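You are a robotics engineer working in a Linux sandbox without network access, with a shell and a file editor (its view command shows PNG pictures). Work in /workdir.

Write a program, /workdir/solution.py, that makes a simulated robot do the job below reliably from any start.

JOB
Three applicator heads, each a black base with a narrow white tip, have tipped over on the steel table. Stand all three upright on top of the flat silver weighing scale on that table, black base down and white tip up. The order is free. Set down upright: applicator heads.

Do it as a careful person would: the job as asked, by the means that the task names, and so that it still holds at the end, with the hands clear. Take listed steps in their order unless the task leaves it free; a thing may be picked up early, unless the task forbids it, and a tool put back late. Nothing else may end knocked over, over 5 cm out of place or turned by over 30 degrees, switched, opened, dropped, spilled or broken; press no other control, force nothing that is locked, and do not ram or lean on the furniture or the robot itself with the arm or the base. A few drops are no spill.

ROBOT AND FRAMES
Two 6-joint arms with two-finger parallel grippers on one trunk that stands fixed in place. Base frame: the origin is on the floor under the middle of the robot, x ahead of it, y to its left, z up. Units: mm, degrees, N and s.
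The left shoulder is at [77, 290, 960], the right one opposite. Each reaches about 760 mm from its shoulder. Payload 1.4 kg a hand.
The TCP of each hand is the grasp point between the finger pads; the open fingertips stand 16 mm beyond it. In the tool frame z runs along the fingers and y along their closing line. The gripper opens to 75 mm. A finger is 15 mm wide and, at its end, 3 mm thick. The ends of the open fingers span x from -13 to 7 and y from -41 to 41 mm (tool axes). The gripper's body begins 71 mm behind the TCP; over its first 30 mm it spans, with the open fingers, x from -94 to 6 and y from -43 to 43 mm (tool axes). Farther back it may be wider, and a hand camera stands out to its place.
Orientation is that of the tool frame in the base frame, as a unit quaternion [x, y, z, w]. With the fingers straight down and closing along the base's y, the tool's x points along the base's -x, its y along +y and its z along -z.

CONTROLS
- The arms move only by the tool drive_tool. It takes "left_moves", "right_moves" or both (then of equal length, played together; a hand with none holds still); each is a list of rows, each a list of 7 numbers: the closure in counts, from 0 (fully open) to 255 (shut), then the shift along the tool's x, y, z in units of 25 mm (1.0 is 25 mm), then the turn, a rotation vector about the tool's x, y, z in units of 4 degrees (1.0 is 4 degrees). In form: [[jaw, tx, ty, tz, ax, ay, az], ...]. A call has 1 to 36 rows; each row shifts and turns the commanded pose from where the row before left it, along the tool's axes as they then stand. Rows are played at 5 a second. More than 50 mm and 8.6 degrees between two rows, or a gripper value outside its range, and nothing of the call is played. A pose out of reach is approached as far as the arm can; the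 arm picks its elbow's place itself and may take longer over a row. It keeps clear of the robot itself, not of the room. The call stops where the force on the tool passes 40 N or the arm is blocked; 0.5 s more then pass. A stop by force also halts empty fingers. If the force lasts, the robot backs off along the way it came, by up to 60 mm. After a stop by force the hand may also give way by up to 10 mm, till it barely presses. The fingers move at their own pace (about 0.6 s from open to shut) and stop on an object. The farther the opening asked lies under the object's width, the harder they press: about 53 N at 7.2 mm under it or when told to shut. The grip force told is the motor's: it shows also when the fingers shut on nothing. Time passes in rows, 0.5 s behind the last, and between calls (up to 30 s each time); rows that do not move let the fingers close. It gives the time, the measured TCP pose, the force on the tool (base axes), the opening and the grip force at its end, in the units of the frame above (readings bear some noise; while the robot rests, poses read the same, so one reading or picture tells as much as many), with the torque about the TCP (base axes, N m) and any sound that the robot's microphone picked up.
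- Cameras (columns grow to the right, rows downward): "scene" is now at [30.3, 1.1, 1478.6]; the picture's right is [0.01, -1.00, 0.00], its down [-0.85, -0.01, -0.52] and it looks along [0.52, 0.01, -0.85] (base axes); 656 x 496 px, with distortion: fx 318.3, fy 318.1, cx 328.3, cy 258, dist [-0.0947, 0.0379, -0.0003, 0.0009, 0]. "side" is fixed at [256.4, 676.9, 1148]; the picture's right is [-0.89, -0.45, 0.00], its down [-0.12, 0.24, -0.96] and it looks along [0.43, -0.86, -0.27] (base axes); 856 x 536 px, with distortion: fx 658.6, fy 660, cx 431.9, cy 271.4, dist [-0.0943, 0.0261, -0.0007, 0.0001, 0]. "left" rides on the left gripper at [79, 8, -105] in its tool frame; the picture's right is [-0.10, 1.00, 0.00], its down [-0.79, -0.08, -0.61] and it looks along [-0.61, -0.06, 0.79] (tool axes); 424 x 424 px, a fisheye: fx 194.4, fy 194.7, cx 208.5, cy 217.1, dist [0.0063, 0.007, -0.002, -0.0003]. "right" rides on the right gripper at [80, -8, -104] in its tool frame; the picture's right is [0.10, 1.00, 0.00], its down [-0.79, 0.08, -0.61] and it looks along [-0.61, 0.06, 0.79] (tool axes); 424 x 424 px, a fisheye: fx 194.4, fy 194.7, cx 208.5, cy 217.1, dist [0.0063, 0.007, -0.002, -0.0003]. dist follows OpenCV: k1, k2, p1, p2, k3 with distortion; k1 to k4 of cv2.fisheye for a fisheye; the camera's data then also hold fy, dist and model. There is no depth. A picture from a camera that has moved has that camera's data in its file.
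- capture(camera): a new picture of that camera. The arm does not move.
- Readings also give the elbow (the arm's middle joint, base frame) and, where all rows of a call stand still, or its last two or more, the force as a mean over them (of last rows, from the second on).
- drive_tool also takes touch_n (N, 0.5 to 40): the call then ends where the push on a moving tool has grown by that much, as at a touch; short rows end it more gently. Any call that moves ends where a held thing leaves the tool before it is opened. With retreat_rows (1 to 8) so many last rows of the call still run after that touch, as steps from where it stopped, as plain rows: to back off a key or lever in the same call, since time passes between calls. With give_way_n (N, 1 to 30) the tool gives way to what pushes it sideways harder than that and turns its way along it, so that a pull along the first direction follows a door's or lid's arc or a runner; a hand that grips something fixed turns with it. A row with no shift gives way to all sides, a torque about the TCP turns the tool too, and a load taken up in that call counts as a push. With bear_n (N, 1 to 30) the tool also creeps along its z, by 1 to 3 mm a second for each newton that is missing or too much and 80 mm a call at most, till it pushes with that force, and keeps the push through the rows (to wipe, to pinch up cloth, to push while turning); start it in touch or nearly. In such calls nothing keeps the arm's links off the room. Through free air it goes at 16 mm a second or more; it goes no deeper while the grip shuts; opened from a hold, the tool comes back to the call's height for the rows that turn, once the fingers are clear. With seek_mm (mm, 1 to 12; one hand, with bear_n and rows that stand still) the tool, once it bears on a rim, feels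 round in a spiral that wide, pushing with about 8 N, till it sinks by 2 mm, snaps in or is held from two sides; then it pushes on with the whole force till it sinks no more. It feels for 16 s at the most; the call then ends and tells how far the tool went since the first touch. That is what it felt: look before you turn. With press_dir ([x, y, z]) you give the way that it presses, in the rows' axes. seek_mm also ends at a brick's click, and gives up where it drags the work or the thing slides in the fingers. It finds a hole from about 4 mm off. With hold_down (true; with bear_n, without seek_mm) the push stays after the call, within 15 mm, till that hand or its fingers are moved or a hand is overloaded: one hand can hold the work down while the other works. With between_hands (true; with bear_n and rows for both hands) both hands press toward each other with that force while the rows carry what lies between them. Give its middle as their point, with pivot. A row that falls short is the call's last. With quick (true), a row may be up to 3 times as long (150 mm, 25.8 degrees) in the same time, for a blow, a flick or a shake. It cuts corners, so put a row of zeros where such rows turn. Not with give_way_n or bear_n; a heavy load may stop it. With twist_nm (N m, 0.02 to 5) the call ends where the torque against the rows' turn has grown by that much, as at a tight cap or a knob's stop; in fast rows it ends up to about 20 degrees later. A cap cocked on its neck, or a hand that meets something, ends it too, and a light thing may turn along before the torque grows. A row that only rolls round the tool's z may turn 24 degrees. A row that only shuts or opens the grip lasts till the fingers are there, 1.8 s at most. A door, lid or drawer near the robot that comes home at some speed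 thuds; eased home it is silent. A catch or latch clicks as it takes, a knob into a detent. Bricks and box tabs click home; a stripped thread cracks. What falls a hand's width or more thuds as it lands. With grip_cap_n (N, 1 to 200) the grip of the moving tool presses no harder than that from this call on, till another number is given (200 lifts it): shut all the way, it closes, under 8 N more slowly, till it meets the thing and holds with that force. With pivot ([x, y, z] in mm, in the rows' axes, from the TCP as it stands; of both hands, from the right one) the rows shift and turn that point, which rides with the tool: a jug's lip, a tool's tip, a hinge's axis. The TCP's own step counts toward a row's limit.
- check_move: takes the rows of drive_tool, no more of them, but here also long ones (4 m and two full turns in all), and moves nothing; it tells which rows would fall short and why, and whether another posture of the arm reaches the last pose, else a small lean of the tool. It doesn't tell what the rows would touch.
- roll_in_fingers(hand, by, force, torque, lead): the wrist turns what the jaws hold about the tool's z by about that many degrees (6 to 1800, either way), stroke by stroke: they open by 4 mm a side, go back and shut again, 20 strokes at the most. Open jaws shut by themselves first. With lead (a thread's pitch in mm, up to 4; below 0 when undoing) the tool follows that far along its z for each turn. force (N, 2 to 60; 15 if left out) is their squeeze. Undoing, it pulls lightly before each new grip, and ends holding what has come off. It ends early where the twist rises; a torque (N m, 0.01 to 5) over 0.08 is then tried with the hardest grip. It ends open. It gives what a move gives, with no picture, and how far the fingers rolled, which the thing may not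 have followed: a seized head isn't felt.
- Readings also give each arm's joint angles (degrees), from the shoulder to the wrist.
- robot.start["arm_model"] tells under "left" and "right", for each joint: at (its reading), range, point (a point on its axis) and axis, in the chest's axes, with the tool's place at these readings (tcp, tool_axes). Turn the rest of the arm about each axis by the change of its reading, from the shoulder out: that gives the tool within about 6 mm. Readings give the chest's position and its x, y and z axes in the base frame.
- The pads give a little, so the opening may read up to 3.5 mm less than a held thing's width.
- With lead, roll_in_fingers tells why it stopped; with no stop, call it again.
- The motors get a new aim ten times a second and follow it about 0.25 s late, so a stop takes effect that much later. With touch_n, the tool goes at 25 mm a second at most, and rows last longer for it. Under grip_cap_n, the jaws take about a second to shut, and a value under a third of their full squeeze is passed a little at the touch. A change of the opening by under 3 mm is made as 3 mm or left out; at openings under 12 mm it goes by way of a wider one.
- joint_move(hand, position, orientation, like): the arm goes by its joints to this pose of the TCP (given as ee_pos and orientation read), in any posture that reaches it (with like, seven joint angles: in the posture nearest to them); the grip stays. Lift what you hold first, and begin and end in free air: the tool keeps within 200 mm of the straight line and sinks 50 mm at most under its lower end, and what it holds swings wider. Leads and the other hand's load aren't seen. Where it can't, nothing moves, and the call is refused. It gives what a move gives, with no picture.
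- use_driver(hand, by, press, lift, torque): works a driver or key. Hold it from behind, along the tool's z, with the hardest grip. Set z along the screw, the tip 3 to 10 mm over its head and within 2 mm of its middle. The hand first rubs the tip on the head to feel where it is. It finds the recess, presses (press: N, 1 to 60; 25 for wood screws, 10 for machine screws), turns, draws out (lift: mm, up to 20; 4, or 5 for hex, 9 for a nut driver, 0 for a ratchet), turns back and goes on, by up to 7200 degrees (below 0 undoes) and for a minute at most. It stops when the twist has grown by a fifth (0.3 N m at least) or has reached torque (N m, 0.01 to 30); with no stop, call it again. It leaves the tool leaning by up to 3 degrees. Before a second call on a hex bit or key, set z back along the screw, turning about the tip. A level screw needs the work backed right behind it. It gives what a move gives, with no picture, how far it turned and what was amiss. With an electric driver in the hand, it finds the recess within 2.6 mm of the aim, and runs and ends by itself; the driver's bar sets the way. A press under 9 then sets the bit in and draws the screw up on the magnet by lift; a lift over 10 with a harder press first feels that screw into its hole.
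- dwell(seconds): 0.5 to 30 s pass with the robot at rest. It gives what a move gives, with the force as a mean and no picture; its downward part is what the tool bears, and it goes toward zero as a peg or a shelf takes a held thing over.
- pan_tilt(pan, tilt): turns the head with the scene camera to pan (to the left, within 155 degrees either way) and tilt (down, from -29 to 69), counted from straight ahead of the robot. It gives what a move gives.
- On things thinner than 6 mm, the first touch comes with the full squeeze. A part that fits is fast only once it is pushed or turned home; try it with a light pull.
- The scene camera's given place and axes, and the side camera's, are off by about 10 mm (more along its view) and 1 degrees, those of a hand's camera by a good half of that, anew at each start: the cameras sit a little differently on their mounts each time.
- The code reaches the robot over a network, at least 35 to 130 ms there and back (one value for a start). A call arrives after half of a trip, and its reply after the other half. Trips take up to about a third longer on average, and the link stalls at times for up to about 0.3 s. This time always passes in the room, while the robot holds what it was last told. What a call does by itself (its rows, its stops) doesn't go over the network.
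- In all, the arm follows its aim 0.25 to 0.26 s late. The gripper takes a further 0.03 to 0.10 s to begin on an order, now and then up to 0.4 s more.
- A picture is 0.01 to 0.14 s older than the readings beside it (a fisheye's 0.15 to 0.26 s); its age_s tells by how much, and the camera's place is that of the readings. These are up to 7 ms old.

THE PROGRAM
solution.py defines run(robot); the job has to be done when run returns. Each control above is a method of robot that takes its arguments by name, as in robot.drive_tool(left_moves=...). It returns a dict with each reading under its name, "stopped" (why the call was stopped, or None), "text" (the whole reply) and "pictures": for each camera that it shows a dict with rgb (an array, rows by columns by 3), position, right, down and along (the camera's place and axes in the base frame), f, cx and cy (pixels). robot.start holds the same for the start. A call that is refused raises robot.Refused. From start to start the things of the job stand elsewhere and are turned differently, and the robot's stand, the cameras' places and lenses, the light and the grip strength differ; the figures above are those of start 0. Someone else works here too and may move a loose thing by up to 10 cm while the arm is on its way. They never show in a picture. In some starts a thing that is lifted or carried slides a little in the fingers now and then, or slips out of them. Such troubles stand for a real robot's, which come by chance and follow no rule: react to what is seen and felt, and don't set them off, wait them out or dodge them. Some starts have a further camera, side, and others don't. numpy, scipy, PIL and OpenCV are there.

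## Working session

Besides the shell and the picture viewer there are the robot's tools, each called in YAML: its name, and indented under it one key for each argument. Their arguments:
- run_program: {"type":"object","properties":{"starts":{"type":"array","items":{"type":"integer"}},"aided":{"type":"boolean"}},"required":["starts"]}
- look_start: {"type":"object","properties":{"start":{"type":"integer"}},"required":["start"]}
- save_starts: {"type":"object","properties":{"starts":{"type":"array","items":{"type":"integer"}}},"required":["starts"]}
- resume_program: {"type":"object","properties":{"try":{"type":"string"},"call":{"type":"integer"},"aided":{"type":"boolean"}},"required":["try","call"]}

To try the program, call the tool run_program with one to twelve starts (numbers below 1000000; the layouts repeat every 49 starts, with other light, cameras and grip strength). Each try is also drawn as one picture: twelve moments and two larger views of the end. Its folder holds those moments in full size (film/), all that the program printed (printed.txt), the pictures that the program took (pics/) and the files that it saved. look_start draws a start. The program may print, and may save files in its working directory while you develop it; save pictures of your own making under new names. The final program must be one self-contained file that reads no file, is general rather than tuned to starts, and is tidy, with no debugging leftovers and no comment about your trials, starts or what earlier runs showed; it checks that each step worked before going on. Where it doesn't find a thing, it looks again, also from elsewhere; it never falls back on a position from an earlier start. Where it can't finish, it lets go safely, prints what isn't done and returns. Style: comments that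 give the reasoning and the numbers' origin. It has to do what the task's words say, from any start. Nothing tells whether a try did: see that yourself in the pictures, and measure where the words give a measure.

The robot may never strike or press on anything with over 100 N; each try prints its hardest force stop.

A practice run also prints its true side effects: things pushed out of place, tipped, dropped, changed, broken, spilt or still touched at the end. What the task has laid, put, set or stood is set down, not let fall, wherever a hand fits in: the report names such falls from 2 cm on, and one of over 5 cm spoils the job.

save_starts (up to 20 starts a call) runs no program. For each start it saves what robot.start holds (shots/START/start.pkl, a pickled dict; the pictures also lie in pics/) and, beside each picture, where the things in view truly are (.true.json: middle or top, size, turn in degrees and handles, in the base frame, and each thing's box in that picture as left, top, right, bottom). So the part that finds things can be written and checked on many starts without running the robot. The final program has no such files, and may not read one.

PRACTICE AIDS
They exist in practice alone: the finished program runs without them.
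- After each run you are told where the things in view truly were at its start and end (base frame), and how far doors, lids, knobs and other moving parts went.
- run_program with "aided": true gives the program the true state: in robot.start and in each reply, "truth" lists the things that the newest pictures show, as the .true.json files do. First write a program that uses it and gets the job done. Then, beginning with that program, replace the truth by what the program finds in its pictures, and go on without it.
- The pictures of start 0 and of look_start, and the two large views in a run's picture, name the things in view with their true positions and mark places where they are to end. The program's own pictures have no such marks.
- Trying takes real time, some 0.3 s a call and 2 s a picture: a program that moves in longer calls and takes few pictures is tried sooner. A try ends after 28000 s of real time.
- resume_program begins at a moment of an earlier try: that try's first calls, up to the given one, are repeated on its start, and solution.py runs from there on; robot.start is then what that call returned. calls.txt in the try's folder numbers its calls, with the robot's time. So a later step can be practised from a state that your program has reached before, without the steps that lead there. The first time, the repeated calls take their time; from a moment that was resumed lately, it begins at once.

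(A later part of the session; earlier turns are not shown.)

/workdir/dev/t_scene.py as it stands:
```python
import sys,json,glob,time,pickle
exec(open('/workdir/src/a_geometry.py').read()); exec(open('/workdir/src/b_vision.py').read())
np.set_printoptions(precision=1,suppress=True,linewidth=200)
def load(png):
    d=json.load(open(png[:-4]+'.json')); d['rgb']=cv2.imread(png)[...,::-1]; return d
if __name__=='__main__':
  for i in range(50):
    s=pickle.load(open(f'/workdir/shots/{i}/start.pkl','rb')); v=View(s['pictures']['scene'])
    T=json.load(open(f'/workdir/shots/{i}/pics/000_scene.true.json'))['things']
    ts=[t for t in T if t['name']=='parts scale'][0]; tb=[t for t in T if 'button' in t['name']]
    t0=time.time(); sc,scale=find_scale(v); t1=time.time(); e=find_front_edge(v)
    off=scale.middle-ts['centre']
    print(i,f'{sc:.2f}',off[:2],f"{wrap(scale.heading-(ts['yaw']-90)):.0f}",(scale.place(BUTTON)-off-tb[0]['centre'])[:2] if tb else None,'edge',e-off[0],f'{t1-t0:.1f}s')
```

```bash
cd /workdir; d=$(ls -d runs/007*); sed 's/\[(\[.*$//' $d/printed.txt | grep -v '     err' | cut -c1-150 | head -330
```

```text
[  4     8]    scale 0.96 [619.1  35.1] 7
[  4     8] SURVEY edge 492.0 ['[ 709.2 -130.9  800. ] h-87', '[ 607.3 -132.2  800. ] h-87', '[634.6 192.3 800. ] h-87'] 
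[  6    14]    fit 0.94 [ 606.4 -126.6  803.1] h-91 d [-0.9  5.6  3.1] tilt [ 0.4 -1.8] 
[  6    14]    fit 0.51 [ 601.  -103.1  813.6] h102 STANDING d [-6.3 29.1 13.6] tilt [4.3 2.7] 
[  7    14]    scale near 0.96 [619.1  35.1] 7
[  7    14]    scale 0.96 [619.1  35.1] 7
[  7    14]   inspected right [ 606.4 -126.6  803.1] h-91 offset [-0.9  5.6  3.1] skew [ 0.4 -1.8  0. ]
[  7    14] FETCH right w43.7 tilt30 cost15 -> [567.1 -95.  803.1] h-90
[  9    18]    fit 0.95 [ 603.4 -129.1  800.7] h-90 d [-3.  -2.6 -2.4] tilt [-1.4 -0.2] 
[ 11    20]    fit 0.92 [ 603.8 -131.8  801.4] h-90 d [ 0.4 -2.7  0.7] tilt [0.2 0. ] 
[ 14    24]    fit 0.86 [ 604.2 -132.1  800. ] h-89 d [ 0.4 -0.2 -1.4] tilt [-1.1 -3.6] 
[ 14    24]   in place, miss [0.1 0.3 1. ] skew [-1.9 -5.6  0. ]
[ 15    27]    grip 0 -> 43.8
[ 24    40]    touch True [ 1.  -0.6 -1.1]
[ 25    42]    grip 63.8 -> 63.8
[ 28    48]    scale 0.96 [618.8  37. ] 7
[ 28    48] SURVEY edge 492.0 ['[ 709.3 -130.9  800. ] h-87', '[634.7 192.4 800. ] h-87', '[569.5 -97.7 800. ] h-88'] 
[ 30    54]    fit 0.75 [571.  -90.5 799.8] h-89 d [ 2.4  1.5 -3.3] tilt [-0.9 -1.8] 
[ 30    54]    fit 0.49 [577.3 -62.5 792.3] h-24 STANDING d [  8.7  29.5 -10.7] tilt [-2.  -1.6] 
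[ 31    54]    scale near 0.97 [618.8  37. ] 7
[ 31    54]    scale 0.97 [618.8  37. ] 7
[ 31    54]   inspected right [571.  -90.5 799.8] h-89 offset [ 1.5  7.2 -0.2] skew [-0.9 -1.8  0. ]
[ 31    54] STAND right w30.6 tilt35 cost0
[ 31    54]   spot [634.5  10.7 817.8] az43 tilt55 inset50
[ 33    61]    fit 0.86 [566.  -96.5 801.6] h-91 d [-5.  -6.   1.8] tilt [0.9 0.1] 
[ 35    63]    fit 0.83 [566.3 -98.1 804.3] h-91 d [ 0.3 -1.6  2.7] tilt [-0.5 -0.3] 
[ 38    66]    fit 0.80 [565.5 -98.7 801.9] h-91 d [-0.8 -0.5 -2.3] tilt [-1.5 -0.3] 
[ 42    71]    fit 0.78 [565.4 -96.9 801.6] h-91 d [-0.1  1.8 -0.4] tilt [ 2.9 -1. ] 
[ 46    75]    fit 0.80 [565.2 -95.9 802.9] h-90 d [-0.2  1.   1.4] tilt [-1.8 -0.9] 
[ 50    80]    fit 0.81 [565.9 -98.3 802.1] h-90 d [ 0.7 -2.4 -0.8] tilt [-0.9 -0.4] 
[ 54    84]    fit 0.79 [566.  -98.6 801.8] h-91 d [ 0.2 -0.3 -0.3] tilt [-0.3 -0.5] 
Setback: the fingers do not get into place.
[ 60    96]    scale 0.96 [618.8  37. ] 7
[ 60    96] SURVEY edge 492.0 ['[ 709.3 -130.9  800. ] h-87', '[634.7 192.4 800. ] h-87', '[569.6 -97.6 800. ] h-88'] 
[ 62   102]    fit 0.62 [569.9 -89.6 801.3] h-89 d [-1.2  0.9  1.6] tilt [ 0.3 -1.1] 
[ 62   102]    fit 0.38 [560.7 -73.1 804.7] h-33 STANDING d [-10.4  17.4   4.9] tilt [-1.3  1.5] 
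[ 63   102]    scale near 0.96 [618.8  37. ] 7
[ 63   102]    scale 0.96 [618.8  37. ] 7
[ 63   102]   inspected right [569.9 -89.6 801.3] h-89 offset [0.3 8.1 1.3] skew [ 0.3 -1.1  0. ]
[ 63   102] STAND right w30.6 tilt35 cost0
[ 63   102]   spot [633.3  11.6 819.3] az44 tilt55 inset50
[ 65   109]    fit 0.84 [566.4 -97.6 802.8] h-91 d [-3.5 -8.   1.5] tilt [-0.8 -0.7] 
[ 67   111]    fit 0.82 [565.8 -98.7 804.6] h-92 d [-0.6 -1.1  1.8] tilt [-0.6  0.4] 
[ 70   115]    fit 0.77 [565.9 -98.9 802.7] h-91 d [ 0.  -0.2 -1.9] tilt [-0.2 -1.1] 
[ 74   119]    fit 0.75 [565.3 -97.9 802.4] h-90 d [-0.6  1.  -0.3] tilt [-0.8 -0.5] 
[ 78   124]    fit 0.76 [565.4 -96.9 802.1] h-91 d [ 0.2  1.  -0.3] tilt [ 2.9 -0.7] 
[ 82   129]    fit 0.80 [565.1 -95.8 803. ] h-90 d [-0.3  1.1  0.9] tilt [-1.8 -0.6] 
[ 86   133]    fit 0.76 [565.1 -96.7 802.2] h-91 d [ 0.  -0.9 -0.8] tilt [ 0.8 -0.5] 
Setback: the fingers do not get into place.
[ 92   144]    scale 0.97 [618.8  37. ] 7
[ 92   144] SURVEY edge 492.0 ['[ 709.3 -131.   800. ] h-87', '[634.7 192.4 800. ] h-87', '[569.6 -97.7 800. ] h-88'] 
[ 94   150]    fit 0.75 [570.7 -91.3 801.3] h-89 d [ 0.8 -1.7 -0. ] tilt [-0.5 -2.2] 
[ 94   150]    fit 0.49 [582.2 -52.5 786.5] h-58 STANDING d [ 12.3  37.1 -14.8] tilt [0.4 1.1] 
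[ 95   150]    scale near 0.97 [618.8  37. ] 7
[ 95   150]    scale 0.97 [618.8  37. ] 7
[ 95   150]   inspected right [570.7 -91.3 801.3] h-89 offset [1.2 6.3 1.3] skew [-0.5 -2.2  0. ]
[ 95   150] FETCH right w30.6 tilt40 cost6 -> [557.2 -95.  801.3] h-90
[ 97   155]    fit 0.64 [562.7 -81.6 795. ] h-91 d [-8.1  9.7 -6.3] tilt [6.7 0.7] 
[ 99   158]    fit 0.64 [561.4 -85.1 796.9] h-95 d [-1.2 -3.5  1.8] tilt [8.2 2.3] 
[102   162]    fit 0.60 [563.1 -89.6 794.1] h-94 d [ 1.7 -4.5 -2.8] tilt [-4.1 -1.4] 
[105   166]    fit 0.71 [561.7 -86.7 795.7] h-97 d [-1.4  2.9  1.7] tilt [5.4 2.1] 
[109   171]    fit 0.67 [561.2 -82.5 794.5] h-98 d [-0.5  4.1 -1.2] tilt [3.7 1.7] 
[113   177]    fit 0.70 [562.2 -92.6 798.5] h-93 d [  1.  -10.1   4. ] tilt [-15.8  -5.5] 
[117   181]    fit 0.59 [562.9 -97.2 803.1] h-89 d [ 0.7 -4.5  4.5] tilt [-8.6  0.8] 
Setback: the fingers do not get into place.
[123   193]    scale 0.96 [618.8  37. ] 7
[123   193] SURVEY edge 492.0 ['[ 709.3 -130.9  800. ] h-87', '[634.7 192.4 800. ] h-87', '[569.6 -97.6 800. ] h-88'] 
[125   199]    fit 0.76 [572.6 -89.4 800.8] h-89 d [ 1.8  1.9 -0.5] tilt [-0.1 -2.6] 
[125   199]    fit 0.48 [589.1 -44.5 782.7] h-25 STANDING d [ 18.4  46.8 -18.6] tilt [0.8 0. ] 
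[126   199]    scale near 0.97 [618.8  37. ] 7
[126   199]    scale 0.97 [618.8  37. ] 7
[126   199]   inspected right [572.6 -89.4 800.8] h-89 offset [3.  8.2 0.8] skew [-0.1 -2.6  0. ]
[126   199] FETCH right w30.6 tilt40 cost6 -> [571.  -95.  800.8] h-90
[128   204]    fit 0.69 [563.2 -82.6 795.9] h-91 d [-9.4  6.8 -4.9] tilt [7.8 0.8] 
[130   206]    fit 0.64 [562.2 -87.5 795.5] h-92 d [-1.  -4.8 -0.4] tilt [0.6 0.8] 
[132   208]    fit 0.71 [563.3 -91.  796.2] h-93 d [ 1.1 -3.5  0.7] tilt [-1.   0.9] 
[135   211]    fit 0.71 [561.8 -89.1 798.1] h-96 d [-1.5  1.9  1.8] tilt [4.8 1.8] 
[139   216]    fit 0.66 [562.4 -91.7 796.7] h-95 d [ 0.7 -2.6 -1.3] tilt [-1.3 -0.2] 
[143   220]    fit 0.74 [561.7 -88.2 796.9] h-97 d [-0.7  3.5  0.2] tilt [4.6 2.1] 
[147   225]    fit 0.66 [560.9 -83.1 795.6] h-98 d [-0.8  5.1 -1.3] tilt [2.9 1.4] 
Setback: the fingers do not get into place.
[153   238]    scale 0.97 [619.   37.8] 6
[153   238] SURVEY edge 492.0 ['[ 709.2 -131.   800. ] h-87', '[634.7 192.3 800. ] h-87', '[569.6 -97.7 800. ] h-88'] 
[155   244]    fit 0.83 [ 705.2 -124.9  808.8] h-91 d [-7.  -2.2  7.9] tilt [ 2.6 -1.4] 
[155   244]    fit 0.50 [ 711.1 -114.4  796.5] h-79 STANDING d [-1.1  8.3 -4.4] tilt [-6.7 -3.2] 
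[156   244]    scale near 0.97 [619.   37.8] 6
[156   244]    scale 0.97 [619.   37.8] 6
[156   244]   inspected right [ 705.2 -124.9  808.8] h-91 offset [-4.   6.1  8.8] skew [ 2.6 -1.4  0. ]
[156   244] DRAG right w0.0 tilt48 cost0 [-140.2  -38.    -0. ]
[158   250]    fit 0.94 [ 703.9 -128.5  803. ] h-90 d [-1.3 -3.6 -5.8] tilt [-2.6  1.1] 
[160   252]    fit 0.77 [ 703.8 -132.8  802.8] h-89 d [-0.  -4.4 -0.2] tilt [0.6 1.8] 
[160   252]   in place, miss [-0.9  1.7 18. ] skew [0.6 1.5 0. ]
[165   267]    scale 0.97 [619.   37.8] 6
[165   267] SURVEY edge 492.0 ['[ 560.2 -163.4  800. ] h-87', '[634.7 192.4 800. ] h-87', '[569.6 -97.7 800. ] h-88'] 
[167   273]    fit 0.95 [ 562.1 -156.1  800.2] h-89 d [ 5.9  1.2 -8.6] tilt [-0.2 -1.6] 
[167   273]    fit 0.53 [ 545.7 -135.1  821. ] h93 STANDING d [-10.4  22.2  12.2] tilt [7.3 6. ] 
[168   273]    scale near 0.97 [619.   37.8] 7
[168   273]    scale 0.97 [619.   37.8] 6
[168   273]   inspected right [ 562.1 -156.1  800.2] h-89 offset [1.8 7.3 0.2] skew [-0.2 -1.6  0. ]
[168   273] FETCH right w30.6 tilt40 cost6 -> [ 545.8 -185.   800.2] h130
[170   278]    fit 0.90 [ 550.5 -159.1  800.5] h-90 d [-11.6  -2.9   0.3] tilt [-0.9  2.4] 
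[172   280]    fit 0.81 [ 552.5 -161.3  801.5] h-92 d [ 2.  -2.2  1. ] tilt [0.7 0.5] 
[175   284]    fit 0.80 [ 552.8 -160.5  800.2] h-92 d [ 0.3  0.8 -1.3] tilt [0.7 1. ] 
[179   288]    fit 0.80 [ 551.9 -158.5  799.9] h-92 d [-0.9  2.  -0.3] tilt [-0.3  0.5] 
[183   293]    fit 0.79 [ 551.6 -158.5  800.2] h-92 d [-0.3  0.   0.3] tilt [ 0.2 -0.1] 
[187   297]    fit 0.81 [ 552.6 -158.9  798.8] h-92 d [ 1.  -0.4 -1.3] tilt [ 2.9 -0.3] 
[191   302]    fit 0.80 [ 552.1 -159.3  800. ] h-92 d [-0.5 -0.5  1.1] tilt [-3.1 -0.7] 
Setback: the fingers do not get into place.
[197   314]    scale 0.97 [619.   37.8] 6
[197   314] SURVEY edge 492.0 ['[ 560.2 -163.4  800. ] h-87', '[634.7 192.4 800. ] h-87', '[569.6 -97.7 800. ] h-88'] 
[199   319]    fit 0.95 [ 560.3 -157.8  801.3] h-89 d [-1.7 -1.6  1.1] tilt [-0.3 -1.7] 
[199   319]    fit 0.54 [ 547.7 -134.1  820.4] h96 STANDING d [-14.4  22.   20.2] tilt [7.8 6.3] 
[200   319]    scale near 0.97 [619.   37.8] 7
[200   319]    scale 0.97 [619.   37.8] 6
[200   319]   inspected right [ 560.3 -157.8  801.3] h-89 offset [0.2 5.7 1.3] skew [-0.3 -1.7  0. ]
[200   319] FETCH right w30.6 tilt40 cost6 -> [ 544.2 -185.   801.3] h130
[202   325]    fit 0.91 [ 551.5 -158.6  800.7] h-90 d [-8.8 -0.9 -0.6] tilt [-0.5  1.5] 
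[204   327]    fit 0.84 [ 552.2 -159.1  801.3] h-91 d [ 0.7 -0.4  0.6] tilt [-0.1  0.4] 
[207   330]    fit 0.81 [ 552.  -158.8  800. ] h-92 d [-0.2  0.3 -1.3] tilt [0.7 1.8] 
[207   330]   in place, miss [-2.4 -0.4  2. ] skew [-0.1  2.   0. ]
[208   334]    grip 0 -> 31.1
[217   353]    touch True [ 0.2 -1.6 -2.3]
[218   354]    grip 51.1 -> 51.1
[221   361]    scale 0.97 [619.   37.8] 6
[221   361] SURVEY edge 492.0 ['[ 547.3 -187.5  800. ] h138', '[634.7 192.4 800. ] h-87', '[569.5 -97.6 800. ] h-88'] 
[223   366]    fit 0.94 [ 547.6 -181.6  804.6] h130 d [0.1 0.3 3.4] tilt [-0.  -2.8] 
[223   366]    fit 0.54 [ 540.3 -201.3  819.2] h101 STANDING d [ -7.2 -19.5  17.9] tilt [1.3 1.3] 
[224   366]    scale near 0.97 [619.   37.8] 7
[224   366]    scale 0.97 [619.   37.8] 6
[224   366]   inspected right [ 547.6 -181.6  804.6] h130 offset [0.2 6.  4.6] skew [-0.  -2.8  0. ]
[224   366] STAND right w30.6 tilt35 cost0
[224   366]   spot [593.    5.8 822.6] az30 tilt58 inset50
[226   374]    fit 0.95 [ 542.7 -185.4  793.6] h133 d [ -4.8  -3.9 -11.1] tilt [-0.7  0.6] 
[228   377]    fit 0.97 [ 541.9 -187.7  797.8] h132 d [-0.8 -2.3  4.2] tilt [-0.8  0.6] 
[231   380]    fit 0.94 [ 541.2 -186.6  796.9] h132 d [-0.8  1.  -0.8] tilt [-0.5  0.9] 
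[235   384]    fit 0.92 [ 540.8 -185.4  796.9] h132 d [-0.3  1.2 -0.1] tilt [-0.4  0.7] 
[239   389]    fit 0.94 [ 540.8 -185.5  796.3] h133 d [-0.  -0.1 -0.6] tilt [-0.4  0.6] 
[243   393]    fit 0.94 [ 540.5 -186.8  796.2] h133 d [-0.3 -1.2 -0.1] tilt [-0.6  0.7] 
[247   398]    fit 0.94 [ 541.  -188.   795.5] h133 d [ 0.5 -1.3 -0.7] tilt [-0.7  0.4] 
Setback: the fingers do not get into place.
[253   412]    scale 0.96 [619.   37.8] 6
[253   412] SURVEY edge 492.0 ['[ 547.4 -187.5  800. ] h138', '[634.6 192.3 800. ] h-87', '[569.5 -97.7 800. ] h-88'] 
[255   418]    fit 0.94 [ 546.6 -181.9  805.6] h130 d [-1.  -0.3  0.9] tilt [ 0.3 -2.4] 
[255   418]    fit 0.58 [ 549.  -190.9  813.4] h-46 STANDING d [ 1.4 -9.3  8.7] tilt [3.4 1.4] 
[256   418]    scale near 0.97 [619.   37.8] 7
[256   418]    scale 0.97 [619.   37.8] 6
[256   418]   inspected right [ 546.6 -181.9  805.6] h130 offset [-0.8  5.6  5.6] skew [ 0.3 -2.4  0. ]
[256   418] STAND right w30.6 tilt35 cost0
[256   418]   spot [592.    5.4 823.6] az30 tilt58 inset50
[258   426]    fit 0.95 [ 542.5 -184.8  793.5] h133 d [ -4.1  -2.9 -12. ] tilt [-0.8  0.2] 
[260   428]    fit 0.92 [ 542.8 -187.3  798. ] h131 d [ 0.2 -2.4  4.4] tilt [-0.5 -0.1] 
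[263   432]    fit 0.92 [ 541.4 -187.   796.7] h132 d [-1.4  0.2 -1.3] tilt [-0.1  1.1] 
[267   436]    fit 0.93 [ 541.4 -187.6  796.5] h132 d [ 0.1 -0.6 -0.2] tilt [-0.8  0.9] 
[271   440]    fit 0.95 [ 541.1 -187.   796.1] h133 d [-0.3  0.6 -0.4] tilt [-0.3  0.8] 
[275   445]    fit 0.93 [ 540.6 -185.2  796.6] h133 d [-0.5  1.8  0.5] tilt [-0.5  0.6] 
[279   450]    fit 0.94 [ 540.5 -185.6  796.4] h133 d [-0.2 -0.3 -0.2] tilt [-0.5  0.8] 
Setback: the fingers do not get into place.
[285   463]    scale 0.96 [619.   37.8] 6
[285   463] SURVEY edge 492.0 ['[ 547.4 -187.5  800. ] h138', '[634.7 192.4 800. ] h-87', '[569.5 -97.7 800. ] h-88'] 
[287   469]    fit 0.88 [ 549.5 -181.4  803.4] h129 d [ 2.9  0.5 -2.2] tilt [-0.4 -2.8] 
[287   469]    fit 0.57 [ 550.8 -189.7  809.8] h-41 STANDING d [ 4.2 -7.8  4.3] tilt [2.9 1.9] 
[288   469]    scale near 0.97 [619.   37.8] 7
[288   469]    scale 0.96 [619.   37.8] 6
[288   469]   inspected right [ 549.5 -181.4  803.4] h129 offset [2.1 6.1 3.4] skew [-0.4 -2.8  0. ]
[288   469] FETCH right w30.6 tilt30 cost2 -> [ 546.1 -185.   803.4] h130
[290   473]    fit 0.98 [ 546.2 -186.7  795.2] h134 d [-3.3 -5.3 -8.2] tilt [-2.   1.5] 
[292   476]    fit 0.96 [ 545.2 -188.2  797.4] h134 d [-1.  -1.5  2.3] tilt [-0.7  1.6] 
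[295   479]    fit 0.89 [ 543.7 -185.5  797.7] h133 d [-1.5  2.7  0.3] tilt [-0.9 -0.5] 
[295   479]   in place, miss [-0.4 -2.3  2. ] skew [-3.9 -0.   0.1]
[296   483]    grip 0 -> 30.7
[304   494]    touch True [-0.8  0.4 -2.7]
[305   496]    grip 50.7 -> 50.8
[308   503]    scale 0.97 [619.   37.8] 6
[308   503] SURVEY edge 492.0 ['[ 544.6 -182.9  800. ] h134', '[634.7 192.3 800. ] h-87', '[569.6 -97.7 800. ] h-88'] 
[310   508]    fit 0.98 [636.6 189.1 788.7] h-88 d [ -0.2  -9.4 -14.6] tilt [ 2.4 -1.1] 
[310   508]    fit 0.52 [623.3 214.2 803.3] h-78 STANDING d [-13.6  15.8  -0.1] tilt [ 4.3 -1.9] 
[311   508]    scale near 0.97 [619.   37.8] 6
[311   508]    scale 0.97 [619.   37.8] 6
[311   508]   inspected left [636.6 189.1 788.7] h-88 offset [  1.9  -3.3 -11.3] skew [ 2.4 -1.1  0. ]
[311   508] FETCH left w43.7 tilt34 cost18 -> [569.9 275.  788.7] h-110
[313   512]    fit 0.97 [634.2 188.6 796.4] h-88 d [-2.4 -0.5  7.6] tilt [ 0.1 -1.8] 
[315   514]    fit 0.95 [634.  189.1 796.5] h-87 d [-0.2  0.5  0.1] tilt [-0.1 -1.3] 
[318   518]    fit 0.87 [632.6 189.1 797.4] h-86 d [-1.4 -0.1  1. ] tilt [ 0.4 -1.9] 
[318   518]   in place, miss [ 1.   1.6 -0.6] skew [ 2.8 -6.1  0.1]
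[319   521]    grip 0 -> 44.0
[325   530]    touch True [ 0.4 -0.8  7.5]
[326   532]    grip 64.0 -> 64.0
[329   538]    scale 0.97 [619.   37.8] 6
[329   538] SURVEY edge 492.0 ['[ 544.5 -182.9  800. ] h134', '[569.6 -97.7 800. ] h-88', '[569.3 278.4 800. ] h-111'] 
[331   543]    fit 0.94 [ 544.3 -178.2  805.1] h126 d [-2.4 -1.4  1.8] tilt [-0.3 -3. ] 
[331   543]    fit 0.56 [ 547.5 -189.5  813.2] h-49 STANDING d [  0.8 -12.6   9.8] tilt [ 1.3 -1.1] 
[332   543]    scale near 0.97 [619.   37.8] 7
[332   543]    scale 0.97 [619.   37.8] 6
[332   543]   inspected right [ 544.3 -178.2  805.1] h126 offset [-0.2  4.7  5.1] skew [-0.3 -3.   0. ]
[332   543] FETCH right w30.6 tilt30 cost2 -> [ 543.8 -185.   805.1] h130
[334   548]    fit 0.98 [ 542.7 -182.7  794.5] h130 d [ -1.5  -4.5 -10.6] tilt [-1.8  2.5] 
[336   550]    fit 0.93 [ 542.2 -183.7  797.9] h129 d [-0.6 -0.9  3.3] tilt [-1.8  0.6] 
[339   553]    fit 0.90 [ 541.2 -182.   797.9] h130 d [-1.   1.7  0.1] tilt [-0.7 -0.2] 
[339   553]   in place, miss [ 0.2 -1.4  2. ] skew [-4.7 -0.1  0.1]
[340   557]    grip 0 -> 30.6
[350   571]    touch True [-0.6 -0.1 -4.6]
[351   573]    grip 50.6 -> 50.5
[354   580]    scale 0.97 [619.   37.8] 6
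[354   580] SURVEY edge 492.0 ['[ 544.  -183.5  800. ] h134', '[569.5 -97.7 800. ] h-88', '[569.3 278.4 800. ] h-111'] 
[356   584]    fit 0.99 [576.2 273.7 791.9] h-110 d [ 4.9 -1.5  3.2] tilt [ 2.2 -3.5] 
[356   584]    fit 0.58 [577.8 286.5 806.2] h62 STANDING d [ 6.5 11.3 17.5] tilt [ 0.3 -6.2] 
[357   584]    scale near 0.97 [619.   37.8] 6
[357   584]    scale 0.97 [619.   37.8] 6
[357   584]   inspected left [576.2 273.7 791.9] h-110 offset [ 6.8 -4.7 -8.1] skew [ 2.2 -3.5  0. ]
[357   584] STAND left w30.6 tilt35 cost0
[357   584]   spot [643.1  60.  809.9] az-37 tilt55 inset60
[359   592]    fit 0.92 [567.8 276.6 800.2] h-111 d [-8.3  2.9  8.3] tilt [-2.4  2.5] 
[361   594]    fit 0.93 [568.2 275.8 800.2] h-112 d [ 0.3 -0.8 -0.1] tilt [-0.7 -0.4] 
[364   597]    fit 0.86 [567.5 275.5 798.6] h-111 d [-0.7 -0.3 -1.6] tilt [0.5 0.5] 
[368   601]    fit 0.75 [567.2 276.6 798.4] h-111 d [-0.2  1.1 -0.2] tilt [0.2 1.2] 
[372   606]    fit 0.88 [567.1 276.8 798.6] h-112 d [-0.2  0.2  0.2] tilt [0.4 0.5] 
[376   610]    fit 0.90 [566.8 278.5 797.9] h-112 d [-0.2  1.7 -0.7] tilt [-0.1  0.4] 
[380   615]    fit 0.89 [566.8 277.6 798.4] h-112 d [-0.  -0.9  0.5] tilt [0.7 0.5] 
Setback: the fingers do not get into place.
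[386   628]    scale 0.97 [619.   37.8] 6
[386   628] SURVEY edge 492.0 ['[ 543.9 -183.6  800. ] h134', '[569.6 -97.7 800. ] h-88', '[569.3 278.4 800. ] h-111'] 
[388   634]    fit 0.98 [577.1 273.9 793.2] h-109 d [1.  0.2 1.4] tilt [ 1.8 -3.5] 
[388   634]    fit 0.59 [586.3 286.  796.6] h52 STANDING d [10.2 12.4  4.7] tilt [ 2.2 -5. ] 
[389   634]    scale near 0.97 [619.   37.8] 6
[389   634]    scale 0.97 [619.   37.8] 6
[389   634]   inspected left [577.1 273.9 793.2] h-109 offset [ 7.8 -4.5 -6.8] skew [ 1.8 -3.5  0. ]
[389   634] STAND left w30.6 tilt35 cost0
[389   634]   spot [644.   60.2 811.2] az-37 tilt55 inset60
[391   641]    fit 0.91 [567.5 276.3 799.9] h-112 d [-9.6  2.4  6.6] tilt [-2.3  2.5] 
[393   643]    fit 0.79 [567.4 276.2 799.3] h-111 d [-0.1 -0.1 -0.6] tilt [0.7 0.9] 
[396   646]    fit 0.90 [567.5 277.8 799.1] h-111 d [ 0.1  1.5 -0.2] tilt [0.2 0.5] 
[400   650]    fit 0.88 [567.  278.3 798.1] h-112 d [-0.5  0.5 -0.9] tilt [-0.1  1.1] 
[404   655]    fit 0.89 [566.7 277.8 798. ] h-112 d [-0.3 -0.4 -0.1] tilt [0.6 0.5] 
[408   660]    fit 0.91 [566.8 278.6 798.1] h-111 d [0.1 0.7 0.1] tilt [-0.   0.1] 
[412   664]    fit 0.86 [566.9 278.4 797.8] h-112 d [ 0.  -0.2 -0.4] tilt [-0.   0.1] 
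Setback: the fingers do not get into place.
[418   677]    scale 0.97 [619.   37.8] 6
[418   677] SURVEY edge 492.0 ['[ 544.  -183.5  800. ] h134', '[569.6 -97.7 800. ] h-88', '[569.3 278.4 800. ] h-111'] 
[420   682]    fit 0.98 [577.  273.  792.3] h-109 d [-0.1 -1.  -0.9] tilt [ 1.9 -3.8] 
[420   682]    fit 0.56 [580.9 286.5 802. ] h57 STANDING d [ 3.8 12.6  8.8] tilt [ 1.5 -6.2] 
[421   682]    scale near 0.97 [619.   37.8] 6
[421   682]    scale 0.97 [619.   37.8] 6
[421   682]   inspected left [577.  273.  792.3] h-109 offset [ 7.7 -5.5 -7.7] skew [ 1.9 -3.8  0. ]
[421   682] FETCH left w30.6 tilt25 cost1 -> [575.7 290.  792.3] h-110
[423   690]    fit 0.95 [567.8 276.9 799.3] h-111 d [-9.3  3.9  7. ] tilt [-1.8  2.3] 
[425   692]    fit 0.97 [567.6 276.6 800.1] h-111 d [-0.2 -0.3  0.8] tilt [0.4 0.2] 
[428   695]    fit 0.97 [567.  277.4 798.6] h-111 d [-0.6  0.8 -1.6] tilt [0.1 0.1] 
[428   695]   in place, miss [ 0.2 -0.5  1.9] skew [ 0.7 -1.2  0. ]
[429   699]    grip 0 -> 30.4
[435   708]    touch True [-0.8 -0.3  8.7]
[436   710]    grip 50.4 -> 50.3
[439   719]    scale 0.97 [619.   37.8] 6
[439   719] SURVEY edge 492.0 ['[ 543.9 -183.6  800. ] h134', '[569.5 -97.7 800. ] h-88', '[576.4 289.7 800. ] h-110'] 
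[441   724]    fit 0.98 [582.9 284.6 792.3] h-109 d [-1.2  0.3  0. ] tilt [ 2.2 -3.4] 
[441   724]    fit 0.57 [598.9 295.7 789.6] h48 STANDING d [14.7 11.4 -2.7] tilt [ 3.6 -5.1] 
[442   724]    scale near 0.97 [619.   37.8] 6
[442   724]    scale 0.97 [619.   37.8] 6
[442   724]   inspected left [582.9 284.6 792.3] h-109 offset [ 6.5 -5.2 -7.7] skew [ 2.2 -3.4  0. ]
[442   724] FETCH left w30.6 tilt25 cost1 -> [574.5 290.  792.3] h-110
[444   732]    fit 0.95 [574.6 288.2 798.7] h-111 d [-8.4  3.7  6.4] tilt [-1.4  2.1] 
[446   733]    fit 0.97 [574.7 287.6 800.1] h-111 d [ 0.1 -0.6  1.4] tilt [-0.   0.6] 
[449   737]    fit 0.96 [574.3 287.2 799.1] h-111 d [-0.4 -0.5 -1. ] tilt [-0. -0.] 
[449   737]   in place, miss [-1.3  0.7  1.5] skew [ 0.8 -0.7 -0. ]
[450   741]    grip 0 -> 30.4
[456   749]    touch True [0.5 0.1 8.7]
[457   752]    grip 50.4 -> 50.3
[460   760]    scale 0.97 [619.   37.8] 6
[460   760] SURVEY edge 492.0 ['[ 543.9 -183.6  800. ] h134', '[569.6 -97.7 800. ] h-88', '[576.5 289.8 800. ] h-110'] 
[462   766]    fit 0.96 [ 543.9 -178.2  804.4] h126 d [ 0.2  0.7 -0.7] tilt [-0.3 -2.7] 
[462   766]    fit 0.56 [ 541.6 -192.3  816.6] h-52 STANDING d [ -2.1 -13.4  11.4] tilt [ 1.6 -0.1] 
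[463   766]    scale near 0.97 [619.   37.8] 7
[463   766]    scale 0.97 [619.   37.8] 6
[463   766]   inspected right [ 543.9 -178.2  804.4] h126 offset [0.  5.4 4.4] skew [-0.3 -2.7  0. ]
[463   766] STAND right w30.6 tilt35 cost0
[463   766]   spot [592.8   5.2 822.4] az30 tilt58 inset50
[465   773]    fit 0.97 [ 538.8 -181.6  794.3] h129 d [ -5.2  -3.4 -10.1] tilt [-0.6  0.5] 
[467   776]    fit 0.89 [ 538.6 -183.5  798.4] h128 d [-0.2 -1.9  4.1] tilt [-0.8  0.1] 
[470   779]    fit 0.92 [ 537.7 -183.5  796.4] h128 d [-0.9 -0.  -2. ] tilt [-0.2  1.1] 
[474   784]    fit 0.94 [ 537.3 -183.3  796.1] h129 d [-0.3  0.3 -0.3] tilt [-0.5  0.8] 
[478   788]    fit 0.93 [ 537.5 -182.6  796.7] h128 d [0.1 0.6 0.6] tilt [-0.4  0.5] 
[482   793]    fit 0.94 [ 537.1 -183.   796.3] h129 d [-0.4 -0.3 -0.5] tilt [-0.4  0.7] 
[486   797]    fit 0.96 [ 537.  -183.4  795.6] h129 d [-0.  -0.5 -0.7] tilt [-0.1  0.8] 
Setback: the fingers do not get into place.
[492   811]    scale 0.97 [619.   37.8] 6
[492   811] SURVEY edge 492.0 ['[ 544.  -183.5  800. ] h134', '[569.6 -97.7 800. ] h-88', '[576.4 289.8 800. ] h-109'] 
[494   816]    fit 0.96 [ 544.2 -178.9  804.8] h126 d [ 0.2 -0.8  0.4] tilt [-0.4 -3. ] 
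[494   816]    fit 0.55 [ 541.7 -193.3  817.6] h-52 STANDING d [ -2.3 -15.1  13.2] tilt [ 1.5 -0.6] 
[495   816]    scale near 0.97 [619.   37.8] 7
[495   816]    scale 0.96 [619.   37.8] 6
[495   816]   inspected right [ 544.2 -178.9  804.8] h126 offset [0.2 4.6 4.8] skew [-0.4 -3.   0. ]
[495   816] STAND right w30.6 tilt35 cost0
[495   816]   spot [593.    4.4 822.8] az30 tilt58 inset50
[497   824]    fit 0.98 [ 539.2 -182.1  794. ] h129 d [ -5.   -3.2 -10.8] tilt [-1.   0.4] 
[499   826]    fit 0.93 [ 538.5 -182.8  798. ] h128 d [-0.7 -0.7  4. ] tilt [-0.6  0.5] 
[502   830]    fit 0.91 [ 537.5 -182.7  796.3] h128 d [-1.   0.1 -1.6] tilt [-0.   1.3] 
[506   834]    fit 0.91 [ 537.3 -182.6  796.8] h129 d [-0.2  0.   0.5] tilt [-0.5  0.6] 
[510   838]    fit 0.94 [ 537.3 -183.5  796.1] h129 d [-0.1 -0.9 -0.7] tilt [-0.1  0.9] 
[514   843]    fit 0.95 [ 537.5 -183.9  795.7] h129 d [ 0.2 -0.4 -0.5] tilt [-0.4  0.6] 
[518   848]    fit 0.93 [ 537.4 -183.9  796.1] h129 d [-0.1  0.1  0.5] tilt [-0.6  0.7] 
Setback: the fingers do not get into place.
[524   862]    scale 0.97 [619.   37.8] 6
[524   862] SURVEY edge 492.0 ['[ 543.9 -183.6  800. ] h134', '[569.6 -97.7 800. ] h-88', '[576.4 289.8 800. ] h-109'] 
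[526   867]    fit 0.93 [ 543.6 -178.   805.4] h126 d [-0.6  0.9  0.6] tilt [-0.  -2.6] 
[526   867]    fit 0.57 [ 544.8 -188.9  815.5] h-50 STANDING d [ 0.6 -9.9 10.7] tilt [ 2.4 -0.1] 
[527   867]    scale near 0.97 [619.   37.8] 7
[527   867]    scale 0.97 [619.   37.8] 6
[527   867]   inspected right [ 543.6 -178.   805.4] h126 offset [-0.4  5.5  5.4] skew [-0.  -2.6  0. ]
[527   867] FETCH right w30.6 tilt30 cost2 -> [ 543.6 -185.   805.4] h130
[529   871]    fit 0.98 [ 542.5 -182.6  794.8] h130 d [ -1.1  -4.5 -10.6] tilt [-1.8  1.7] 
[531   874]    fit 0.94 [ 541.3 -183.8  798.2] h130 d [-1.2 -1.2  3.4] tilt [-2.2  0.1] 
[534   877]    fit 0.91 [ 540.3 -182.4  797.7] h130 d [-0.9  1.4 -0.5] tilt [-0.1  0.7] 
[534   877]   in place, miss [ 0.8 -2.5  1.8] skew [-4.1 -0.2  0.1]
[535   881]    grip 0 -> 30.4
[544   893]    touch True [ 0.3  0.  -4. ]
[545   895]    grip 50.4 -> 50.4
[548   901]    scale 0.97 [619.   37.8] 6
[548   901] SURVEY edge 492.0 ['[ 545.9 -182.9  800. ] h131', '[569.6 -97.7 800. ] h-88', '[576.4 289.8 800. ] h-109'] 
[550   909]    fit 0.99 [ 582.1 -105.4  816. ] h-34 d [ 6.  -2.6 23.7] tilt [-13.3  -2.4] 
[550   909]    fit 0.57 [561.9 -71.  800.9] h-75 STANDING d [-14.2  31.9   8.6] tilt [ 4.5 -1.5] 
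[551   909]    scale near 0.22 [616.7  39.5] 8
[551   909]    scale 0.55 [ 550.7 -166.3] -175
[551   909]   inspected left [ 582.1 -105.4  816. ] h-34 offset [12.5 -7.8 16. ] skew [-13.3  -2.4   0. ]
[551   909] DRAG left w0.0 tilt42 cost0 [-29.1  -8.4  -0. ]
[553   915]    fit 0.59 [ 569.7 -113.8  805.4] h-75 d [-12.4  -8.4 -10.6] tilt [ 1.7 -0.7] 
Setback: the head is out of reach that way.
[556   923]    scale 0.97 [619.   37.8] 6
[556   923] SURVEY edge 492.0 ['[ 545.8 -183.   800. ] h131', '[569.6 -97.7 800. ] h-88', '[576.4 289.8 800. ] h-109'] 
[558   930]    fit 0.34 [ 574.9 -141.9  791.3] h11 d [ -7.2 -36.5 -24.7] tilt [-4.9 -1.4] 
[558   930]    fit 0.11 [ 604.8 -122.   817.8] h-65 STANDING d [ 22.7 -16.5   1.8] tilt [0.2 0.2] 
Setback: the hand camera does not find the head.
```

```bash
cd /workdir; d=$(ls -d runs/007*); sed 's/\[(\[.*$//' $d/printed.txt | cut -c1-150 | awk '/^\[22[4-9]|^\[2[34][0-9]|^\[35[7-9]|^\[3[67][0-9]/' ; sed -n '1,12p' $d/calls.txt | cut -c1-200
```

```text
[224   366]    scale near 0.97 [619.   37.8] 7
[224   366]    scale 0.97 [619.   37.8] 6
[224   366]   inspected right [ 547.6 -181.6  804.6] h130 offset [0.2 6.  4.6] skew [-0.  -2.8  0. ]
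[224   366] STAND right w30.6 tilt35 cost0
[224   366]   spot [593.    5.8 822.6] az30 tilt58 inset50
[225   374]      err [ 0.  -0.4 -1. ] [-0.1  0.3 -0.2] at [ 550.  -184.8  869.4] D449 w57.0 F [-5.2 -2.9  0.5]
[226   374]    fit 0.95 [ 542.7 -185.4  793.6] h133 d [ -4.8  -3.9 -11.1] tilt [-0.7  0.6] 
[227   377]      err [-1.1 -2.3 -3. ] [-0.2  0.4  0.1] at [ 544.2 -190.5  828.3] D422 w57.0 F [ 3.7  3.7 -0.4]
[228   377]    fit 0.97 [ 541.9 -187.7  797.8] h132 d [-0.8 -2.3  4.2] tilt [-0.8  0.6] 
[229   378]      err [-0.3 -1.2 -0.3] [ 0.1  0.3 -0.3] at [ 544.2 -191.7  820.2] D421 w57.0 F [-3.2 -0.7  1.8]
[230   380]      err [0.5 0.1 3.7] [-0.2 -0.1  0.2] at [ 545.  -190.4  816.2] D420 w56.9 F [1.6 1.4 3.2]
[231   380]    fit 0.94 [ 541.2 -186.6  796.9] h132 d [-0.8  1.  -0.8] tilt [-0.5  0.9] 
[232   382]      err [ 1.6  0.3 -1.6] [ 0.2 -0.1 -0. ] at [ 546.6 -190.1  824.6] D418 w57.0 F [ 3.   2.7 -1.8]
[233   383]      err [-0.7 -0.8  0. ] [ 0.2 -0.1 -0.2] at [ 543.  -190.2  819.7] D415 w57.0 F [-2.5 -1.7  1.2]
[234   384]      err [-0.1 -0.2  4.1] [-0.3 -0.   0.1] at [ 543.6 -189.6  815.8] D416 w56.9 F [-3.3 -2.9  2.2]
[235   384]    fit 0.92 [ 540.8 -185.4  796.9] h132 d [-0.3  1.2 -0.1] tilt [-0.4  0.7] 
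[236   386]      err [ 0.4 -1.3 -1.9] [-0.1  0.3  0. ] at [ 544.  -190.9  823.9] D414 w57.0 F [ 1.4  0.3 -2.2]
[237   387]      err [-0.3 -0.3  1.9] [ 0.1 -0.2 -0.1] at [ 543.1 -188.5  821.5] D413 w57.0 F [-0.6 -1.7  1.8]
[238   389]      err [0.7 0.4 3.4] [-0.2 -0.3  0.1] at [ 544.1 -187.8  815. ] D412 w56.9 F [0.6 0.2 3.2]
[239   389]    fit 0.94 [ 540.8 -185.5  796.3] h133 d [-0.  -0.1 -0.6] tilt [-0.4  0.6] 
[240   390]      err [ 0.5 -1.5 -0.2] [ 0.1 -0.1  0.1] at [ 544.6 -189.3  824.8] D410 w57.0 F [ 3.9  2.  -1.7]
[241   392]      err [0.8 0.7 1.9] [ 0.2 -0.1  0.3] at [ 544.2 -187.6  820.9] D410 w57.0 F [ 0.8 -1.2  1.2]
[242   393]      err [0.  0.1 4. ] [-0.6 -0.4  0.1] at [ 543.4 -188.2  815. ] D409 w57.0 F [-3.8 -2.4  2.5]
[243   393]    fit 0.94 [ 540.5 -186.8  796.2] h133 d [-0.3 -1.2 -0.1] tilt [-0.6  0.7] 
[244   395]      err [ 0.3 -2.  -0.9] [-0.1  0.2 -0.3] at [ 543.7 -190.2  824.1] D408 w57.0 F [ 2.   2.2 -3. ]
[245   396]      err [-0.2  0.9 -0.7] [0.2 0.2 0.3] at [ 542.8 -188.6  818.2] D405 w57.0 F [0.5 0.1 2.4]
[246   398]      err [-0.8 -0.1  4.5] [-0.3 -0.1  0.1] at [ 542.2 -189.6  815.4] D405 w57.0 F [-4.  -1.7  3.3]
[247   398]    fit 0.94 [ 541.  -188.   795.5] h133 d [ 0.5 -1.3 -0.7] tilt [-0.7  0.4] 
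[248   400]      err [-0.1 -2.4 -1. ] [-0.2  0.1 -0.1] at [ 542.1 -192.   824.4] D403 w57.0 F [ 2.2  2.1 -2.5]
[249   401]      err [0.2 0.3 0.1] [0.3 0.1 0.2] at [ 543.7 -190.5  818.4] D403 w57.0 F [-1.2 -0.6  2. ]
[357   584]    scale near 0.97 [619.   37.8] 6
[357   584]    scale 0.97 [619.   37.8] 6
[357   584]   inspected left [576.2 273.7 791.9] h-110 offset [ 6.8 -4.7 -8.1] skew [ 2.2 -3.5  0. ]
[357   584] STAND left w30.6 tilt35 cost0
[357   584]   spot [643.1  60.  809.9] az-37 tilt55 inset60
[358   592]      err [-1.5  0.7 -0.2] [-0.2  0.4  0.2] at [575.9 278.  857.4] D490 w56.9 F [-6.4  3.4 -0.5]
[359   592]    fit 0.92 [567.8 276.6 800.2] h-111 d [-8.3  2.9  8.3] tilt [-2.4  2.5] 
[360   594]      err [ 0.8  0.3 -1.6] [-0.4 -0.1  0.1] at [570.  280.4 836.4] D467 w56.9 F [ 5.3 -2.5 -0.5]
[361   594]    fit 0.93 [568.2 275.8 800.2] h-112 d [ 0.3 -0.8 -0.1] tilt [-0.7 -0.4] 
[362   595]      err [-1.9  1.  -1.6] [0.1 0.5 0.2] at [567.7 280.3 821.3] D467 w56.9 F [-0.7  0.8  0.8]
[363   597]      err [ 1.2 -0.   2.5] [ 0.3 -0.7  0.1] at [570.8 279.3 817.4] D465 w56.9 F [-0.6  1.2  2. ]
[364   597]    fit 0.86 [567.5 275.5 798.6] h-111 d [-0.7 -0.3 -1.6] tilt [0.5 0.5] 
[365   598]      err [-1.   1.8 -2.4] [0.3 0.3 0.2] at [569.8 281.1 825. ] D466 w56.9 F [ 1.2 -0.1 -2.8]
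[366   600]      err [ 0.6 -0.6 -0.1] [-0.2 -0.4 -0. ] at [569.4 278.4 821.3] D463 w56.9 F [ 5.7 -1.1 -1.7]
[367   601]      err [ 2.7 -0.4  4.1] [-0.2 -0.9  0. ] at [571.5 278.6 817.5] D463 w56.9 F [-2.3  0.7  1.5]
[368   601]    fit 0.75 [567.2 276.6 798.4] h-111 d [-0.2  1.1 -0.2] tilt [0.2 1.2] 
[369   603]      err [-0.4  0.3  0.9] [ 0.   0.1 -0. ] at [571.1 278.9 828.4] D463 w56.9 F [ 4.6 -1.2 -0.9]
[370   604]      err [-0.3  0.3  0.5] [-0.  -0.1  0. ] at [568.3 280.4 821.7] D459 w56.9 F [ 7.3 -2.3 -1.2]
[371   606]      err [-0.6 -0.2  4.4] [ 0.2  0.  -0. ] at [568.  279.9 817.6] D459 w57.0 F [-6.5  1.4  3. ]
[372   606]    fit 0.88 [567.1 276.8 798.6] h-112 d [-0.2  0.2  0.2] tilt [0.4 0.5] 
[373   608]      err [ 2.4  0.  -1.2] [-0.1 -0.5 -0.1] at [570.4 279.9 826.4] D457 w56.9 F [ 2.8 -1.1 -2.2]
[374   609]      err [-0.3 -0.3  0.3] [-0.2 -0.2  0.3] at [568.1 280.  821.6] D457 w56.9 F [-5.   1.2  1.1]
[375   610]      err [-0.3  0.2  4.5] [-0.  -0.1  0.3] at [568.1 280.5 817.8] D457 w56.9 F [-2.3 -0.2  1.4]
[376   610]    fit 0.90 [566.8 278.5 797.9] h-112 d [-0.2  1.7 -0.7] tilt [-0.1  0.4] 
[377   612]      err [-0.5  0.3  0.5] [ 0.1  0.2 -0.2] at [567.6 280.8 828.3] D455 w56.9 F [ 2.8 -1.4 -2.1]
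[378   614]      err [0.7 0.4 0.8] [-0.  -0.3  0.2] at [568.9 282.4 821.4] D455 w56.9 F [-1.2 -0.4  1.2]
[379   615]      err [ 0.9 -0.9  5.1] [ 0.1  0.  -0.4] at [569.1 281.1 817.7] D454 w57.0 F [-4.2  1.5  4.4]
1 3.9 s drive_tool
2 7.1 s drive_tool
3 8.3 s pan_tilt
4 8.5 s capture
5 14.2 s drive_tool
6 14.4 s capture
7 15.3 s capture
8 18.0 s drive_tool
9 18.1 s capture
10 20.1 s drive_tool
11 20.2 s capture
12 21.9 s drive_tool
```

```bash
cd /workdir/dev; python3 show.py 007_start0 226 228 231 235 359 361 364 372
```

```text
152 152
```

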